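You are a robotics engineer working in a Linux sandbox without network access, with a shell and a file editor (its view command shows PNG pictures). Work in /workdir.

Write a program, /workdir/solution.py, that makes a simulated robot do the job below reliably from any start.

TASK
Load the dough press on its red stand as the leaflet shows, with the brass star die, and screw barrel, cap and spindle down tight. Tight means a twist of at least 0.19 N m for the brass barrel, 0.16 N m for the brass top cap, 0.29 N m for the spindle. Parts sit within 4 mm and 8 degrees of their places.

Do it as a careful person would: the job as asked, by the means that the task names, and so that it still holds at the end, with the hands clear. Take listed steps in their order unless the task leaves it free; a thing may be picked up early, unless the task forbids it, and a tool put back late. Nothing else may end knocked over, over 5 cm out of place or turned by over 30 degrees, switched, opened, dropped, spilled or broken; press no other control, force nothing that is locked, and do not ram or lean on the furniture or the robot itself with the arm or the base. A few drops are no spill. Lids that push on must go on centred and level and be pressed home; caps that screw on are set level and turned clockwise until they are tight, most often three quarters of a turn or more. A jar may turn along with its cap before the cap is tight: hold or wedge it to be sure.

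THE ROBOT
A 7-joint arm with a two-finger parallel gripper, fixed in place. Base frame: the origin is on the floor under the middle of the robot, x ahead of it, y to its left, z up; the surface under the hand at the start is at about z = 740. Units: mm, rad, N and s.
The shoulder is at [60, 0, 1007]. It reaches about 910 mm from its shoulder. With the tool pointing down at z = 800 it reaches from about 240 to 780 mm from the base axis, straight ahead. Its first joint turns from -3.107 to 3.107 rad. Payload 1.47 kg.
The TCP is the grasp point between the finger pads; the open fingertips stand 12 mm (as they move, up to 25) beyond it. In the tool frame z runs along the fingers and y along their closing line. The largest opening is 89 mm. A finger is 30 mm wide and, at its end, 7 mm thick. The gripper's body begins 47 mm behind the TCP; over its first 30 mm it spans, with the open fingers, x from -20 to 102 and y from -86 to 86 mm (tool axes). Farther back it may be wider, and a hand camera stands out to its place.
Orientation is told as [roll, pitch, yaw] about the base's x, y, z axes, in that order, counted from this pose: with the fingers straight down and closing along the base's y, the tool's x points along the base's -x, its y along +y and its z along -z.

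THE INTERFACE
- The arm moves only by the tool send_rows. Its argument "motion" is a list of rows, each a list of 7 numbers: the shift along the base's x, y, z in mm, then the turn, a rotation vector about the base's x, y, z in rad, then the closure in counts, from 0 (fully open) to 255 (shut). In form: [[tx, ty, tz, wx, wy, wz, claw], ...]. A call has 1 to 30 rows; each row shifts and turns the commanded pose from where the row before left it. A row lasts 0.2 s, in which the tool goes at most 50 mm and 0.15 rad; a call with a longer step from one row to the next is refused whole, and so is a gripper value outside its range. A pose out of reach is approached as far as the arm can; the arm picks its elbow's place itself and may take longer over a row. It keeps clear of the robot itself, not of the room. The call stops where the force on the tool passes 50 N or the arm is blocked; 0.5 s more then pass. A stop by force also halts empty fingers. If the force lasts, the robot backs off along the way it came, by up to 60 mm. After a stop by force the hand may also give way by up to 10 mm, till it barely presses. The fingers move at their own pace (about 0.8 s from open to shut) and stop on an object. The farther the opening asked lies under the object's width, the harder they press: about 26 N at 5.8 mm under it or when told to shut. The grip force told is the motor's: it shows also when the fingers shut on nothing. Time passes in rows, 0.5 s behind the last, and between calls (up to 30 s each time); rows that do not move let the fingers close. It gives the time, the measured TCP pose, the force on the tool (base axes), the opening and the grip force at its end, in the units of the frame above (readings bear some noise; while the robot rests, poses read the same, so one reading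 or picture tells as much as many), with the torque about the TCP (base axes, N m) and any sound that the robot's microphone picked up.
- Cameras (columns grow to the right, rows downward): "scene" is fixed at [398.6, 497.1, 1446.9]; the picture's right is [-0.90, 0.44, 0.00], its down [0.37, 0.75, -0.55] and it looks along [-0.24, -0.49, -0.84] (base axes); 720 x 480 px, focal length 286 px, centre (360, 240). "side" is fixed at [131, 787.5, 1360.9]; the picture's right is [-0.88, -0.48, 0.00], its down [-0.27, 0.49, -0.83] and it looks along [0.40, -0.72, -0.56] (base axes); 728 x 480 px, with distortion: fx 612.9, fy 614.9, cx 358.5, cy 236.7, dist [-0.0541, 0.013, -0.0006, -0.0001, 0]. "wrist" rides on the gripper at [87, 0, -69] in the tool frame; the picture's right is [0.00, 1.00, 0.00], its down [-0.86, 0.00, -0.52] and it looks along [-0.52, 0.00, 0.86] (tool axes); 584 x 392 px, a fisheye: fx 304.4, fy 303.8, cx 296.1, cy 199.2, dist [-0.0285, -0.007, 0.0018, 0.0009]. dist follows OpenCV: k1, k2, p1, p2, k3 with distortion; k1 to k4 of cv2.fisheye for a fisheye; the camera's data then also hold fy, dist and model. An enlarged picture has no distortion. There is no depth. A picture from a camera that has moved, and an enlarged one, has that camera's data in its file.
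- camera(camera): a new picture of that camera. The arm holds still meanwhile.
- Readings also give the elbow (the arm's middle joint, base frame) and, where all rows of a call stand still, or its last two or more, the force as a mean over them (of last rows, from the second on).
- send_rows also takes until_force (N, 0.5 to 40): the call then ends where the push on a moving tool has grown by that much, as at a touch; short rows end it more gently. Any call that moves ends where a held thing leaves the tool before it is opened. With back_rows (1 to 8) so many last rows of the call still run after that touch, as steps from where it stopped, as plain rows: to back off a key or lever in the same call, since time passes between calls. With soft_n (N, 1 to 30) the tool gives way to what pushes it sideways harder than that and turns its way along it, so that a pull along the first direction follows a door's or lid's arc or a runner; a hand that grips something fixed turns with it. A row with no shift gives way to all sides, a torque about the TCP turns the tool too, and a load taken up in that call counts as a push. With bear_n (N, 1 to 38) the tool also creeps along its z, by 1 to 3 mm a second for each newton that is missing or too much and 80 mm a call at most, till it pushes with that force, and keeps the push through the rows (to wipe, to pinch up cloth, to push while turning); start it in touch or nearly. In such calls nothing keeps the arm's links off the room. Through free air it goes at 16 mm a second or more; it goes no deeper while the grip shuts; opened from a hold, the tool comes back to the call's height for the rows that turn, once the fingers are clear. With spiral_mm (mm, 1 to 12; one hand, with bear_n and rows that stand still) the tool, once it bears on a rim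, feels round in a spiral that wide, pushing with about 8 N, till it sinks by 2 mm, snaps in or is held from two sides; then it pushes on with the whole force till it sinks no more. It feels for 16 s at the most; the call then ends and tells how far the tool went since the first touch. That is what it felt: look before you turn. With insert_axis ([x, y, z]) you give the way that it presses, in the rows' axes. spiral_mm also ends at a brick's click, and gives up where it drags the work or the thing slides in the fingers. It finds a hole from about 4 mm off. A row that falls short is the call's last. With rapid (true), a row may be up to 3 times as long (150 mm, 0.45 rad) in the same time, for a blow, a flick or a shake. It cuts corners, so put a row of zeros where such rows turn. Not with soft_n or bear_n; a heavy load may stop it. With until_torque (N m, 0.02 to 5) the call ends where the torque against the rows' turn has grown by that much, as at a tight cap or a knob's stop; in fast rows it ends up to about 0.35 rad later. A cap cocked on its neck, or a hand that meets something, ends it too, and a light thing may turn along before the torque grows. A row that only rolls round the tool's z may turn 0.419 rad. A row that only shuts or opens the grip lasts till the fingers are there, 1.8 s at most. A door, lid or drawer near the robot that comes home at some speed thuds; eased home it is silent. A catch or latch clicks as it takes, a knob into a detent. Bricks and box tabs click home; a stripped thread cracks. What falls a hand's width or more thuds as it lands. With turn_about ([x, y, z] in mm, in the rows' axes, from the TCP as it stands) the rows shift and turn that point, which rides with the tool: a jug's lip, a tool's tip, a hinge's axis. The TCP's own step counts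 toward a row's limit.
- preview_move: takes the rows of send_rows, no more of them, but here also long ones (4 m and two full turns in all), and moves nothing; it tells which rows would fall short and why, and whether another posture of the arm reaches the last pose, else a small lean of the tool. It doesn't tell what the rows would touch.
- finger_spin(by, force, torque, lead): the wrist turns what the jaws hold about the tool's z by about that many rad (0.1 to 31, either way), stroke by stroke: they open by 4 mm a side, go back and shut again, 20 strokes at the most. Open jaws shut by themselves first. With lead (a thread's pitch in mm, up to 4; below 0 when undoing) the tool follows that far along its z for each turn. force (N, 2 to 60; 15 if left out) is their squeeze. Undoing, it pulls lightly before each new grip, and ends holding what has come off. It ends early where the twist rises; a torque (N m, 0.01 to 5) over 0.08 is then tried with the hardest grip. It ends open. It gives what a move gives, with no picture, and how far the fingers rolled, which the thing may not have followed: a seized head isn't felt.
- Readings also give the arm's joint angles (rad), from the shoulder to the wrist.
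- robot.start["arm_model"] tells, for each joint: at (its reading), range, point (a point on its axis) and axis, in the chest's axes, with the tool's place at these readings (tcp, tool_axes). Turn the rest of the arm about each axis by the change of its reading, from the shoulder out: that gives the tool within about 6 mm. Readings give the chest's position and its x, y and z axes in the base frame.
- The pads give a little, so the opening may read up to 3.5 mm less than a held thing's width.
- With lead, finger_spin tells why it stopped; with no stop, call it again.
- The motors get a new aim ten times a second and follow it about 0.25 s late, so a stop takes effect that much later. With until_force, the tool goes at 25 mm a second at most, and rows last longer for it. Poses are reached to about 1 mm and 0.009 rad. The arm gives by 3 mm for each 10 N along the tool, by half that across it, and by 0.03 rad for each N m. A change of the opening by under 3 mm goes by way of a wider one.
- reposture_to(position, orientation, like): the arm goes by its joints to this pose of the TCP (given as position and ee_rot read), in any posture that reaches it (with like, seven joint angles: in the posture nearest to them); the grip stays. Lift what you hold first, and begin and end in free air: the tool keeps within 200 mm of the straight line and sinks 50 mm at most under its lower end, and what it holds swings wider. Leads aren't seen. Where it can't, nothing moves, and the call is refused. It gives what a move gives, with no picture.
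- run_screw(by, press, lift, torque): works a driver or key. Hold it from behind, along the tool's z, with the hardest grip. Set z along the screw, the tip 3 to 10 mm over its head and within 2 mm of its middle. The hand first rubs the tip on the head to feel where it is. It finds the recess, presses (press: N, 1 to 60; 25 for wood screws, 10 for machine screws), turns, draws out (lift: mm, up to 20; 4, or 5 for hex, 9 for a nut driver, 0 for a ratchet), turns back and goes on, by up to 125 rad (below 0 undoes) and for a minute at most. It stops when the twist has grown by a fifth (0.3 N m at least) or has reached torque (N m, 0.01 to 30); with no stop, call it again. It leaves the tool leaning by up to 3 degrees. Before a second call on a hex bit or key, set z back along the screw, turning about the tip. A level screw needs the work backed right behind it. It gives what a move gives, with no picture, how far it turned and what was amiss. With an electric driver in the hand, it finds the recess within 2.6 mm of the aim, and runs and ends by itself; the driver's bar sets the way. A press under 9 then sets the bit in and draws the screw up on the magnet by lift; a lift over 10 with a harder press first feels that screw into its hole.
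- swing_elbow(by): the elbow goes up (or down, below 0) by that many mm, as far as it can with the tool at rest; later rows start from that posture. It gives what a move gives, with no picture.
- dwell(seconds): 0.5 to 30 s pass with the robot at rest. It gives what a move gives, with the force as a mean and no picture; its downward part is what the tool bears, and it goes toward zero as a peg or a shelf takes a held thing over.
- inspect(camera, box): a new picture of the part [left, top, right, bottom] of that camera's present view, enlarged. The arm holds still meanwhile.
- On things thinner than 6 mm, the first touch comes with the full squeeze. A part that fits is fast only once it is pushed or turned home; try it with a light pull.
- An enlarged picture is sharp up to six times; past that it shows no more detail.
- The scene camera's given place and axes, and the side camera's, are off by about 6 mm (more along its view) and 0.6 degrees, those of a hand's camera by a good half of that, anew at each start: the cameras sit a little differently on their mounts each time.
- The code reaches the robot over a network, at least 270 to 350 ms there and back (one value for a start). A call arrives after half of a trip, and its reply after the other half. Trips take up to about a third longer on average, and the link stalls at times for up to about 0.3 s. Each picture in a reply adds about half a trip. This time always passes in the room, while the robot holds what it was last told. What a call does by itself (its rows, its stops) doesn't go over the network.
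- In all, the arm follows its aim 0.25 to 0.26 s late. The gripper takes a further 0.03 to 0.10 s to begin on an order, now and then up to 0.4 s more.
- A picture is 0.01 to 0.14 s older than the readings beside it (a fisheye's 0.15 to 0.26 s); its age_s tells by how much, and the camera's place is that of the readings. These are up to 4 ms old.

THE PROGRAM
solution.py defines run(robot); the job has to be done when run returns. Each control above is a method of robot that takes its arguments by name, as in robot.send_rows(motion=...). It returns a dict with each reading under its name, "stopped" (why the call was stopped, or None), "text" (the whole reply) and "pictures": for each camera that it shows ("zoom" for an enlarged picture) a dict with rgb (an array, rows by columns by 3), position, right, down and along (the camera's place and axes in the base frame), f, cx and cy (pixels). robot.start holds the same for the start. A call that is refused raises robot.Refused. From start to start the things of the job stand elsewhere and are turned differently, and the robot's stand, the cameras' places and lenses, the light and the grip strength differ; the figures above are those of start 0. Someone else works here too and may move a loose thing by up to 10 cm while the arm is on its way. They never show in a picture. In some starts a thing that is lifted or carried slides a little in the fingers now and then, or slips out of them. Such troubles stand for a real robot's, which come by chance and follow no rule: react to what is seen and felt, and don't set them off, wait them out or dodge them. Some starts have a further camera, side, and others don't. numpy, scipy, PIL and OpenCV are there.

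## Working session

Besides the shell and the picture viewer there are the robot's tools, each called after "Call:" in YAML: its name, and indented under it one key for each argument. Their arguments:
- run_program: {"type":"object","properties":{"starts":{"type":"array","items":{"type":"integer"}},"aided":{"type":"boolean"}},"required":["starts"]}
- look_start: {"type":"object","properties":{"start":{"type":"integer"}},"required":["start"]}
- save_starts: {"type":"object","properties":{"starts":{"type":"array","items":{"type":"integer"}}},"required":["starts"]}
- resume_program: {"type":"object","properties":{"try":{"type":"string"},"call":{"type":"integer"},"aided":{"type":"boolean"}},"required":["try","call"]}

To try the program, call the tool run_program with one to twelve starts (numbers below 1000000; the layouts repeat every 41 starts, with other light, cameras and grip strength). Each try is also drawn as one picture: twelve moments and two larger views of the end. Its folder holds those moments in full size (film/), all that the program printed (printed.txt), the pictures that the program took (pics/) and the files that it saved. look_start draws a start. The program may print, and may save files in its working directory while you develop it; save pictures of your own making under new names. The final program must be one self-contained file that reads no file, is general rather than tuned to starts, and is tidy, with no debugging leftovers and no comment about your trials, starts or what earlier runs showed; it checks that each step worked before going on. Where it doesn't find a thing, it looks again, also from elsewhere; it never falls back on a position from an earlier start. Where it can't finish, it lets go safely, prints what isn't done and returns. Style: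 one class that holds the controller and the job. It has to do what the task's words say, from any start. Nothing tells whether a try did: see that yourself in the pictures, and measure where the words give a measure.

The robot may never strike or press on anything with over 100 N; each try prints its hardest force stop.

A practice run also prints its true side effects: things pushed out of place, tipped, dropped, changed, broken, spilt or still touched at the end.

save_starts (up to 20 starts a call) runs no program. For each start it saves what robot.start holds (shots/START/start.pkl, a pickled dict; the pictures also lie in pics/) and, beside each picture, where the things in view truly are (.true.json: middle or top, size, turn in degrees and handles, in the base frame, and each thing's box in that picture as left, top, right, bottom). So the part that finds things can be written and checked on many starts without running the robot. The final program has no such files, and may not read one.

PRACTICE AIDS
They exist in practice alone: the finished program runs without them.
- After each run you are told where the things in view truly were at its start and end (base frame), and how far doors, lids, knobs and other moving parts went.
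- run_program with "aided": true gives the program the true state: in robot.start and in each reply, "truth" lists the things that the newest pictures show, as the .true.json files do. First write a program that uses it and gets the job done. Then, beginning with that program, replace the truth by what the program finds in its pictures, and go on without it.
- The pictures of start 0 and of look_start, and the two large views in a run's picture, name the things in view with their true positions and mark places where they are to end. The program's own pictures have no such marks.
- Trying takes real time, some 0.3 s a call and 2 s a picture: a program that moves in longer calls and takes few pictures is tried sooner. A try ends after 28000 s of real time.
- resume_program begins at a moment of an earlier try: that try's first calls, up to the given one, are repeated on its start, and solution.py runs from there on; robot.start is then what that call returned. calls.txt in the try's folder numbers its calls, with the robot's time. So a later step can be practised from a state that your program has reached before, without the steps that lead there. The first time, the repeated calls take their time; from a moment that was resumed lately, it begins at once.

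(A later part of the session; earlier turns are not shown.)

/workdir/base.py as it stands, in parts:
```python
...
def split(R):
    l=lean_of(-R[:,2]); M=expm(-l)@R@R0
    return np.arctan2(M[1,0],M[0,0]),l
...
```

Call:
run_program:
  starts: [27,7,10,29]
  aided: true

```text
start 27: the program ran to its end; ended at 504 s after 216 calls; force stops 0; side effects: none; picture: runs/036_start27/film.png
truly, at the start (base frame, mm): brass star die middle [645.0, 314.0, 753.0], turned 13.0 degrees; dough roll middle [454.0, -269.0, 764.0], turned -89.0 degrees; white piston middle [435.0, 31.0, 753.0], turned 34.0 degrees; brass barrel middle [745.0, 218.0, 787.0], turned -55.0 degrees; brass top cap middle [650.0, -302.0, 752.0], turned -16.0 degrees; spindle middle [716.0, -104.0, 796.0], turned -90.0 degrees; steel ribbon die middle [539.0, 288.0, 755.0], turned -97.0 degrees; orange laddu middle [540.0, 390.0, 763.0], turned -176.0 degrees; die board middle [584.0, 240.0, 745.0], turned -97.0 degrees; cup of fried rings middle [613.0, 390.0, 760.0], turned -35.0 degrees; orange laddu middle [540.0, 463.0, 763.0], turned 137.0 degrees
truly, at the end (base frame, mm): brass star die middle [570.0, 71.0, 816.0], turned -28.0 degrees; dough roll middle [454.0, -269.0, 764.0], turned -89.0 degrees; white piston middle [435.0, 31.0, 753.0], turned 34.0 degrees; brass barrel middle [570.0, 70.0, 851.0], turned -105.0 degrees; brass top cap middle [650.0, -302.0, 752.0], turned -16.0 degrees; spindle middle [716.0, -104.0, 796.0], turned -90.0 degrees; die board middle [584.0, 240.0, 745.0], turned -97.0 degrees; spindle board middle [671.0, -104.0, 765.0], turned -90.0 degrees; steel ribbon die middle [540.0, 288.0, 755.0], turned -97.0 degrees; press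 leaflet middle [921.0, -23.0, 873.0], turned -93.0 degrees; orange laddu middle [540.0, 390.0, 763.0], turned -176.0 degrees; cup of fried rings middle [613.0, 390.0, 760.0], turned -35.0 degrees; cup of fried coils middle [686.0, 390.0, 760.0], turned 106.0 degrees; steel saucer middle [565.0, -275.0, 746.0], turned 90.0 degrees

start 7: the program ran to its end; ended at 385 s after 160 calls; force stops 0; side effects: none; picture: runs/036_start7/film.png
truly, at the start (base frame, mm): brass star die middle [588.0, 280.0, 752.0], turned -92.0 degrees; dough roll middle [650.0, -12.0, 764.0], turned -40.0 degrees; white piston middle [381.0, 151.0, 753.0], turned -134.0 degrees; brass barrel middle [653.0, 469.0, 793.0], turned 83.0 degrees; brass top cap middle [397.0, -20.0, 752.0], turned 63.0 degrees; spindle middle [595.0, 144.0, 796.0], turned -92.0 degrees
truly, at the end (base frame, mm): brass star die middle [588.0, 280.0, 752.0], turned -92.0 degrees; dough roll middle [650.0, -12.0, 764.0], turned -40.0 degrees; white piston middle [381.0, 151.0, 753.0], turned -134.0 degrees; brass barrel middle [520.0, 320.0, 851.0], turned 102.0 degrees; brass top cap middle [397.0, -20.0, 752.0], turned 63.0 degrees; spindle middle [595.0, 144.0, 796.0], turned -92.0 degrees; die board middle [544.0, 485.0, 745.0], turned -90.0 degrees; spindle board middle [551.0, 146.0, 765.0], turned -92.0 degrees; steel ribbon die middle [494.0, 527.0, 755.0], turned -90.0 degrees; press leaflet middle [805.0, 134.0, 873.0], turned -95.0 degrees; orange laddu middle [490.0, 640.0, 763.0], turned -176.0 degrees; cup of fried rings middle [563.0, 640.0, 760.0], turned -35.0 degrees; cup of fried coils middle [636.0, 640.0, 760.0], turned 106.0 degrees; steel saucer middle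 [515.0, -25.0, 746.0], turned 90.0 degrees

start 10: the program ran to its end; ended at 531 s after 216 calls; force stops 0; side effects: none; picture: runs/036_start10/film.png
truly, at the start (base frame, mm): brass star die middle [595.0, 305.0, 751.0], turned 137.0 degrees; dough roll middle [615.0, -98.0, 764.0], turned -85.0 degrees; white piston middle [522.0, 50.0, 763.0], turned 53.0 degrees; brass barrel middle [700.0, 417.0, 787.0], turned -103.0 degrees; brass top cap middle [655.0, 206.0, 752.0], turned -133.0 degrees; spindle middle [582.0, 52.0, 796.0], turned -90.0 degrees; steel ribbon die middle [489.0, 429.0, 755.0], turned -86.0 degrees; die board middle [542.0, 391.0, 745.0], turned -86.0 degrees; spindle board middle [537.0, 52.0, 765.0], turned -90.0 degrees
truly, at the end (base frame, mm): brass star die middle [520.0, 220.0, 816.0], turned 137.0 degrees; dough roll middle [520.0, 219.0, 846.0], turned -42.0 degrees; white piston middle [522.0, 50.0, 763.0], turned 53.0 degrees; brass barrel middle [520.0, 220.0, 851.0], turned -131.0 degrees; brass top cap middle [655.0, 206.0, 752.0], turned -133.0 degrees; spindle middle [582.0, 52.0, 796.0], turned -90.0 degrees; spindle board middle [537.0, 52.0, 765.0], turned -90.0 degrees; die board middle [542.0, 391.0, 745.0], turned -86.0 degrees; steel ribbon die middle [489.0, 429.0, 755.0], turned -86.0 degrees; press leaflet middle [850.0, 121.0, 873.0], turned -96.0 degrees; orange laddu middle [490.0, 540.0, 763.0], turned -176.0 degrees; cup of fried rings middle [563.0, 540.0, 760.0], turned -35.0 degrees; cup of fried coils middle [636.0, 540.0, 760.0], turned 106.0 degrees; steel saucer middle [515.0, -125.0, 746.0], turned 90.0 degrees

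start 29: the program ran to its end; ended at 363 s after 151 calls; force stops 0; side effects: none; picture: runs/036_start29/film.png
truly, at the start (base frame, mm): brass star die middle [447.0, 348.0, 746.0], turned 109.0 degrees; dough roll middle [477.0, -98.0, 764.0], turned -171.0 degrees; white piston middle [724.0, 340.0, 753.0], turned 55.0 degrees; brass barrel middle [595.0, 463.0, 797.0], turned -92.0 degrees; brass top cap middle [737.0, 19.0, 752.0], turned 103.0 degrees; spindle middle [607.0, 132.0, 796.0], turned -102.0 degrees; steel saucer middle [565.0, -25.0, 746.0], turned 90.0 degrees; spindle board middle [563.0, 141.0, 765.0], turned -102.0 degrees; rice flour tin lid middle [350.0, -440.0, 1064.0], turned 90.0 degrees; rice flour tin middle [350.0, -440.0, 1008.0], turned 90.0 degrees
truly, at the end (base frame, mm): brass star die middle [447.0, 348.0, 746.0], turned 109.0 degrees; dough roll middle [477.0, -98.0, 764.0], turned -171.0 degrees; white piston middle [724.0, 340.0, 753.0], turned 55.0 degrees; brass barrel middle [570.0, 320.0, 851.0], turned -90.0 degrees; brass top cap middle [737.0, 19.0, 752.0], turned 103.0 degrees; spindle middle [607.0, 132.0, 796.0], turned -102.0 degrees; spindle board middle [563.0, 141.0, 765.0], turned -102.0 degrees; die board middle [659.0, 507.0, 745.0], turned -95.0 degrees; steel ribbon die middle [612.0, 553.0, 755.0], turned -95.0 degrees; press leaflet middle [913.0, 244.0, 873.0], turned -96.0 degrees; orange laddu middle [540.0, 640.0, 763.0], turned -176.0 degrees; cup of fried rings middle [613.0, 640.0, 760.0], turned -35.0 degrees; cup of fried coils middle [686.0, 640.0, 760.0], turned 106.0 degrees; steel saucer middle [565.0, -25.0, 746.0], turned 90.0 degrees
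```

```bash
cd /workdir; for s in 27 7 29 10; do echo == $s; grep -E "^(FINE|  |WIND|stroke|thread|MISHAP)" runs/036_start$s/log.txt | grep -v steady | cut -c1-200 | sed "s/'//g" | awk '/^stroke/ && /False/ {next} /^FINE/ {n=0} {n++; if(!(/^  / && n<4 && !sp)) print} /^WIND/ {sp=1}'; done
```

```text
== 27
FINE brass barrel {die: ([570.0, 71.0, 816.0], -28.0), barrel: (852.0, 70.0)}
  -0.42 -0.07 -0.02 0.05 0.02 -0.02 0.04 0.02 0.04 48.6 {die: ([570.0, 71.0, 816.0], -28.0), barrel: (852.0, 0.0)}
  -0.04 -0.04 -0.03 -0.04 -0.03 -0.04 -0.03 0.04 0.03 48.6 {die: ([570.0, 71.0, 816.0], -28.0), barrel: (851.0, -23.0)}
  0.35 -0.02 -0.01 0.00 -0.01 0.01 0.00 0.01 -0.01 48.6 {die: ([570.0, 71.0, 816.0], -28.0), barrel: (851.0, -46.0)}
  0.74 -0.03 -0.06 -0.04 -0.03 0.03 -0.03 0.00 0.04 48.6 {die: ([570.0, 71.0, 816.0], -28.0), barrel: (851.0, -69.0)}
  1.12 -0.02 0.07 0.06 0.07 0.03 -0.02 -0.02 -0.05 48.6 {die: ([570.0, 71.0, 816.0], -28.0), barrel: (851.0, -92.0)}
  1.50 0.04 0.00 0.10 0.30 0.37 0.24 0.21 0.22 49.7 {die: ([570.0, 71.0, 816.0], -28.0), barrel: (851.0, -105.0)}
  1.91 0.13 0.13 0.08 -0.03 0.46 0.42 0.14 0.23 49.6 {die: ([570.0, 71.0, 816.0], -28.0), barrel: (851.0, -105.0)}
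  2.30 0.22 0.14 0.08 -0.12 0.24 0.34 0.32 0.21 49.5 {die: ([570.0, 71.0, 816.0], -28.0), barrel: (851.0, -106.0)}
  2.60 0.32 0.21 0.13 0.22 0.03 0.16 0.34 0.51 49.3 {die: ([570.0, 71.0, 816.0], -28.0), barrel: (851.0, -106.0)}
  back [-0.06, -0.32, -0.21, -0.33, -0.15, -0.29, -0.14, -0.01] {die: ([570.0, 71.0, 816.0], -28.0), barrel: (851.0, -105.0)}
== 7
FINE brass barrel {barrel: (852.0, -131.0)}
  -0.26 0.00 0.03 -0.01 -0.04 -0.03 0.00 0.05 0.07 49.7 {barrel: (852.0, 161.0)}
  0.12 -0.01 0.04 0.04 -0.01 0.04 0.05 0.00 0.04 49.7 {barrel: (851.0, 138.0)}
  0.51 -0.04 0.07 0.03 -0.03 -0.02 0.05 0.06 0.01 49.7 {barrel: (851.0, 115.0)}
  0.88 0.02 0.10 0.13 0.17 0.13 0.22 0.30 0.31 49.7 {barrel: (851.0, 92.0)}
  1.27 0.31 0.36 0.24 0.21 0.08 0.02 0.35 0.53 48.9 {barrel: (851.0, 84.0)}
  1.31 0.36 0.24 0.21 0.08 0.02 0.35 0.53 0.58 49.1 {barrel: (851.0, 84.0)}
  back [-0.08, -0.34, -0.32, -0.23, -0.28, -0.28, -0.26, -0.19] {barrel: (851.0, 101.0)}
== 29
FINE brass barrel {barrel: (852.0, 44.0)}
  -0.24 0.05 -0.01 0.02 -0.03 0.06 0.07 0.00 -0.04 49.1 {barrel: (852.0, -25.0)}
  0.15 0.01 -0.01 -0.01 0.05 0.00 -0.04 0.03 -0.03 49.1 {barrel: (851.0, -48.0)}
  0.52 0.05 -0.04 -0.02 0.03 -0.02 0.01 0.01 -0.01 49.1 {barrel: (851.0, -71.0)}
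  0.90 0.01 0.10 0.09 0.15 0.20 0.20 0.30 0.32 49.1 {barrel: (851.0, -94.0)}
  1.13 0.20 0.30 0.32 0.33 0.31 0.37 0.46 0.47 49.5 {barrel: (851.0, -103.0)}
  back [-0.29, -0.19, -0.13, -0.34, -0.26, -0.27, -0.26, -0.27] {barrel: (851.0, -90.0)}
== 10
FINE brass barrel {die: ([520.0, 220.0, 816.0], 137.0), roll: ([520.0, 219.0, 846.0], -41.0), barrel: (852.0, 30.0)}
  -0.41 -0.03 0.01 -0.08 0.04 0.03 -0.05 -0.02 -0.07 49.5 {die: ([520.0, 220.0, 816.0], 137.0), roll: ([520.0, 219.0, 846.0], -41.0), barrel: (852.0, -38.0)}
  -0.02 -0.05 -0.05 0.04 0.05 -0.03 -0.02 -0.05 -0.01 49.5 {die: ([520.0, 220.0, 816.0], 137.0), roll: ([520.0, 219.0, 846.0], -41.0), barrel: (851.0, -61.0)}
  0.38 -0.03 0.01 0.04 0.06 0.06 0.06 -0.02 0.06 49.5 {die: ([520.0, 220.0, 816.0], 137.0), roll: ([520.0, 219.0, 846.0], -41.0), barrel: (851.0, -84.0)}
  0.78 0.04 -0.01 0.00 0.06 0.01 0.02 0.03 0.06 49.5 {die: ([520.0, 220.0, 816.0], 137.0), roll: ([520.0, 219.0, 846.0], -41.0), barrel: (851.0, -107.0)}
  1.18 -0.01 0.03 -0.07 0.05 -0.01 0.02 -0.03 0.00 49.5 {die: ([520.0, 220.0, 816.0], 137.0), roll: ([520.0, 219.0, 846.0], -41.0), barrel: (851.0, -129.0)}
  1.57 0.04 -0.05 0.05 -0.03 0.01 0.16 0.02 0.08 49.2 {die: ([520.0, 220.0, 816.0], 137.0), roll: ([520.0, 219.0, 846.0], -41.0), barrel: (851.0, -146.0)}
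  1.76 0.01 0.16 0.02 0.08 -0.05 0.37 0.44 0.46 49.0 {die: ([520.0, 220.0, 816.0], 137.0), roll: ([520.0, 219.0, 846.0], -42.0), barrel: (851.0, -149.0)}
  back [-0.06, -0.32, -0.23, -0.09, -0.01, 0.03, -0.07, -0.01] {die: ([520.0, 220.0, 816.0], 137.0), roll: ([520.0, 219.0, 846.0], -42.0), barrel: (851.0, -131.0)}
```

```bash
cd /workdir; grep -n -A4 finger_spin runs/036_start27/calls.txt; grep -c . runs/032_start27/calls.txt; tail -62 runs/032_start27/calls.txt | awk '{printf "%s:%s:%s ", $1,$2,substr($4,1,4)}'
```

```text
100:100 322.4 s finger_spin
101-101 324.4 s send_rows
102-102 326.4 s send_rows
103-103 326.7 s inspect
104-104 328.4 s send_rows
343
282:818.0:send 283:819.7:send 284:826.6:send 285:828.4:send 286:829.6:send 287:830.6:send 288:833.6:send 289:835.3:send 290:842.3:send 291:844.1:send 292:845.4:send 293:846.4:send 294:849.2:send 295:851.2:send 296:858.0:send 297:859.8:send 298:861.0:send 299:862.1:send 300:864.9:send 301:866.8:send 302:874.1:send 303:875.8:send 304:877.5:send 305:879.1:send 306:880.8:send 307:882.4:send 308:884.0:send 309:885.6:send 310:887.3:send 311:889.0:send 312:890.6:send 313:892.2:send 314:893.9:send 315:895.5:send 316:897.2:send 317:898.9:send 318:900.5:send 319:902.1:send 320:903.8:send 321:905.4:send 322:907.0:send 323:908.6:send 324:910.3:send 325:912.0:send 326:913.6:send 327:915.2:send 328:916.9:send 329:918.5:send 330:920.1:send 331:921.8:send 332:922.9:send 333:923.9:send 334:924.9:send 335:926.0:send 336:927.1:send 337:928.3:send 338:930.0:send 339:933.5:send 340:933.9:insp 341:940.0:send 342:940.3:insp 343:942.4:send 
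```

```bash
cd /workdir; cat > x_push.py <<'P'
import numpy as np
def run(robot):
    S={'s':robot.start}
    def send(rows,**o):
        S['s']=robot.send_rows(motion=[[*map(float,r),255.] for r in rows],**o); return S['s']
    def truth():
        t=robot.inspect(camera='wrist',box=[150,100,450,380]).get('truth',[])
        return {x['name'].split()[-1]:(x['centre'][2],x.get('yaw')) for x in t if x['name'] in('brass barrel','spindle') and x['centre'][2]>820}
    def roll(): return S['s']['joint angles'][6]
    def tw(a,n=1): return send([[0,0,-a/n*3/6.283,0,0,-a/n]]*n+[[0]*6]*3)
    def wiggle(tag):
        tw(-.2,4); b=S['s']['wrist_torque'][2]
        T=[tw(.04)['wrist_torque'][2] for k in range(5)]
        print(tag,f'{roll():.2f}','back',b,'fwd',T,'F',S['s']['mean force'],truth())
    if S['s']['opening']<55: tw(.82-roll(),20)
    else: tw(.3,6)
    wiggle('plain')
    for tag,d in (('down',[0,0,-3]),('down2',[0,0,-6]),('up',[0,0,3]),('x',[1.5,0,0]),('-x',[-1.5,0,0]),('y',[0,1.5,0]),('-y',[0,-1.5,0])):
        d=np.array(d,float)
        send([[*d/3,0,0,0]]*3+[[0]*6]*2); wiggle(tag); send([[*-d/3,0,0,0]]*3+[[0]*6]*2)
P
cp x_push.py solution.py
```

```text
(no output)
```

Call:
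resume_program:
  try: "032_start27"
  call: 302
  aided: true

```text
start 27: the program ran to its end; ended at 981 s after 71 calls; force stops 0; side effects: dp spindle is still touched; picture: runs/037_start27/film.png
truly, at the start (base frame, mm): brass star die middle [645.0, 314.0, 753.0], turned 13.0 degrees; dough roll middle [454.0, -269.0, 764.0], turned -89.0 degrees; white piston middle [435.0, 31.0, 753.0], turned 34.0 degrees; brass barrel middle [745.0, 218.0, 787.0], turned -55.0 degrees; brass top cap middle [650.0, -302.0, 752.0], turned -16.0 degrees; spindle middle [716.0, -104.0, 796.0], turned -90.0 degrees; steel ribbon die middle [539.0, 288.0, 755.0], turned -97.0 degrees; orange laddu middle [540.0, 390.0, 763.0], turned -176.0 degrees; die board middle [584.0, 240.0, 745.0], turned -97.0 degrees; cup of fried rings middle [613.0, 390.0, 760.0], turned -35.0 degrees; orange laddu middle [540.0, 463.0, 763.0], turned 137.0 degrees
truly, at the end (base frame, mm): dough roll middle [571.0, 71.0, 846.0], turned -50.0 degrees; white piston middle [570.0, 70.0, 883.0], turned 29.0 degrees; brass barrel middle [570.0, 70.0, 851.0], turned -76.0 degrees; brass top cap middle [570.0, 70.0, 899.0], turned 41.0 degrees; spindle middle [570.0, 70.0, 942.0], turned -35.0 degrees; die board middle [584.0, 240.0, 745.0], turned -97.0 degrees; spindle board middle [671.0, -104.0, 765.0], turned -90.0 degrees; steel ribbon die middle [540.0, 288.0, 755.0], turned -97.0 degrees; press leaflet middle [921.0, -23.0, 873.0], turned -93.0 degrees; orange laddu middle [540.0, 390.0, 763.0], turned -176.0 degrees; cup of fried rings middle [613.0, 390.0, 760.0], turned -35.0 degrees; cup of fried coils middle [686.0, 390.0, 760.0], turned 106.0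 degrees; steel saucer middle [565.0, -275.0, 746.0], turned 90.0 degrees
plain 0.80 back -0.09 fwd [0.19, 0.13, 0.24, 0.26, 0.24] F [-2.62, -1.38, 0.48] {'barrel': (851.0, -76.0), 'spindle': (942.0, -36.0)}
down 0.80 back -0.08 fwd [0.14, 0.14, 0.23, 0.23, 0.26] F [-0.56, -2.04, 4.7] {'barrel': (851.0, -76.0), 'spindle': (942.0, -36.0)}
down2 0.80 back -0.07 fwd [0.13, 0.12, 0.25, 0.22, 0.23] F [-0.54, -2.96, 6.37] {'barrel': (851.0, -76.0), 'spindle': (942.0, -35.0)}
up 0.80 back -0.08 fwd [0.08, 0.01, 0.24, 0.24, 0.24] F [-2.32, -2.38, -7.44] {'barrel': (851.0, -76.0), 'spindle': (942.0, -35.0)}
x 0.81 back -0.07 fwd [0.09, 0.12, 0.21, 0.28, 0.25] F [-3.3, -3.43, -0.06] {'barrel': (851.0, -76.0), 'spindle': (942.0, -36.0)}
-x 0.81 back -0.09 fwd [0.12, 0.11, 0.21, 0.22, 0.26] F [2.9, -1.63, 0.44] {'barrel': (851.0, -76.0), 'spindle': (942.0, -36.0)}
y 0.81 back -0.07 fwd [0.1, 0.14, 0.24, 0.23, 0.26] F [-4.24, -4.53, 0.0] {'barrel': (851.0, -76.0), 'spindle': (942.0, -36.0)}
-y 0.80 back -0.06 fwd [0.12, 0.11, 0.16, 0.26, 0.23] F [1.83, 2.68, -0.14] {'barrel': (851.0, -76.0), 'spindle': (942.0, -35.0)}
```

Call:
resume_program:
  try: "036_start27"
  call: 102
  aided: true

```text
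start 27: the program ran to its end; ended at 443 s after 71 calls; force stops 0; side effects: dp barrel is still touched; picture: runs/038_start27/film.png
truly, at the start (base frame, mm): brass star die middle [645.0, 314.0, 753.0], turned 13.0 degrees; dough roll middle [454.0, -269.0, 764.0], turned -89.0 degrees; white piston middle [435.0, 31.0, 753.0], turned 34.0 degrees; brass barrel middle [745.0, 218.0, 787.0], turned -55.0 degrees; brass top cap middle [650.0, -302.0, 752.0], turned -16.0 degrees; spindle middle [716.0, -104.0, 796.0], turned -90.0 degrees; steel ribbon die middle [539.0, 288.0, 755.0], turned -97.0 degrees; orange laddu middle [540.0, 390.0, 763.0], turned -176.0 degrees; die board middle [584.0, 240.0, 745.0], turned -97.0 degrees; cup of fried rings middle [613.0, 390.0, 760.0], turned -35.0 degrees; orange laddu middle [540.0, 463.0, 763.0], turned 137.0 degrees
truly, at the end (base frame, mm): brass star die middle [570.0, 71.0, 816.0], turned -28.0 degrees; dough roll middle [454.0, -269.0, 764.0], turned -89.0 degrees; white piston middle [435.0, 31.0, 753.0], turned 34.0 degrees; brass barrel middle [570.0, 70.0, 851.0], turned -69.0 degrees; brass top cap middle [650.0, -302.0, 752.0], turned -16.0 degrees; spindle middle [716.0, -104.0, 796.0], turned -90.0 degrees; die board middle [584.0, 240.0, 745.0], turned -97.0 degrees; spindle board middle [671.0, -104.0, 765.0], turned -90.0 degrees; steel ribbon die middle [540.0, 288.0, 755.0], turned -97.0 degrees; orange laddu middle [540.0, 390.0, 763.0], turned -176.0 degrees; cup of fried rings middle [613.0, 390.0, 760.0], turned -35.0 degrees; press leaflet middle [921.0, -23.0, 873.0], turned -93.0 degrees; cup of fried coils middle [686.0, 390.0, 760.0], turned 106.0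 degrees; steel saucer middle [565.0, -275.0, 746.0], turned 90.0 degrees; orange laddu middle [540.0, 463.0, 763.0], turned 137.0 degrees; cup of fried rings middle [613.0, 463.0, 760.0], turned -82.0 degrees
plain 0.76 back -0.08 fwd [0.05, 0.05, 0.05, 0.04, -0.03] F [1.26, 0.6, 0.73] {'barrel': (851.0, -69.0)}
down 0.75 back 0.03 fwd [0.01, 0.0, 0.03, 0.0, 0.08] F [-3.11, 1.0, 6.1] {'barrel': (851.0, -69.0)}
down2 0.75 back 0.02 fwd [-0.07, -0.03, 0.06, 0.04, 0.02] F [-3.94, 0.74, 8.79] {'barrel': (851.0, -69.0)}
up 0.76 back 0.05 fwd [-0.08, -0.02, -0.08, 0.04, -0.01] F [3.89, 1.98, -0.66] {'barrel': (851.0, -70.0)}
x 0.75 back 0.04 fwd [-0.03, 0.0, 0.02, -0.04, 0.0] F [-3.79, 1.28, 1.57] {'barrel': (851.0, -70.0)}
-x 0.75 back 0.05 fwd [-0.03, -0.02, -0.04, -0.02, -0.08] F [6.77, 0.21, -0.05] {'barrel': (851.0, -69.0)}
y 0.76 back 0.01 fwd [-0.02, -0.04, 0.01, 0.05, -0.05] F [1.11, -3.11, 0.87] {'barrel': (851.0, -70.0)}
-y 0.75 back -0.05 fwd [-0.02, 0.01, 0.07, 0.01, -0.07] F [1.61, 2.98, 0.33] {'barrel': (851.0, -69.0)}
```

```bash
cd /workdir; ls; cat mk.sh; wc -l src/*
```

```text
base.py
col.py
dev.py
he1.npy
lg.sh
log.txt
lst.py
m1.npy
meas.py
mech.py
mech_head.py
mk.sh
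mont.py
par.sh
pics
refine.py
runs
sh.sh
shots
solution.py
src
src_bak_0
src_bak_1
start0
state3.pkl
t.py
t10.py
t11.py
t12.py
t2.py
t3.py
t4.py
t5.py
t6.py
t7.py
t8.py
t9.py
v
x_bar.py
x_push.py
x_ramp.py
x_ramp2.py
x_spin.py
zm.py
#!/bin/bash
# ./mk.sh = dev build, ./mk.sh final = stripped build
cd /workdir
if [ "$1" = final ]; then cat src/[a-g]_*.py | grep -v '#DEV' | cat -s > /tmp/s.py; python - <<'P'
import re
t=open('/tmp/s.py').read()
t=re.sub(r'\n\n(?=(class |def |@|# -----))', '\n\n\n', t)
t=re.sub(r'(# -{20,}[^\n]*\n)\n\n', r'\1\n', t)
open('/workdir/solution.py','w').write(t)
P
else cat src/[a-g]_*.py > solution.py; fi
python -c "import solution"; rm -f log.txt; wc -l solution.py
  117 src/a_geom.py
  140 src/b_shapes.py
  218 src/c_view.py
  231 src/d_find.py
  121 src/e_hand.py
  194 src/f_plan.py
  692 src/g_job.py
 1713 total
```

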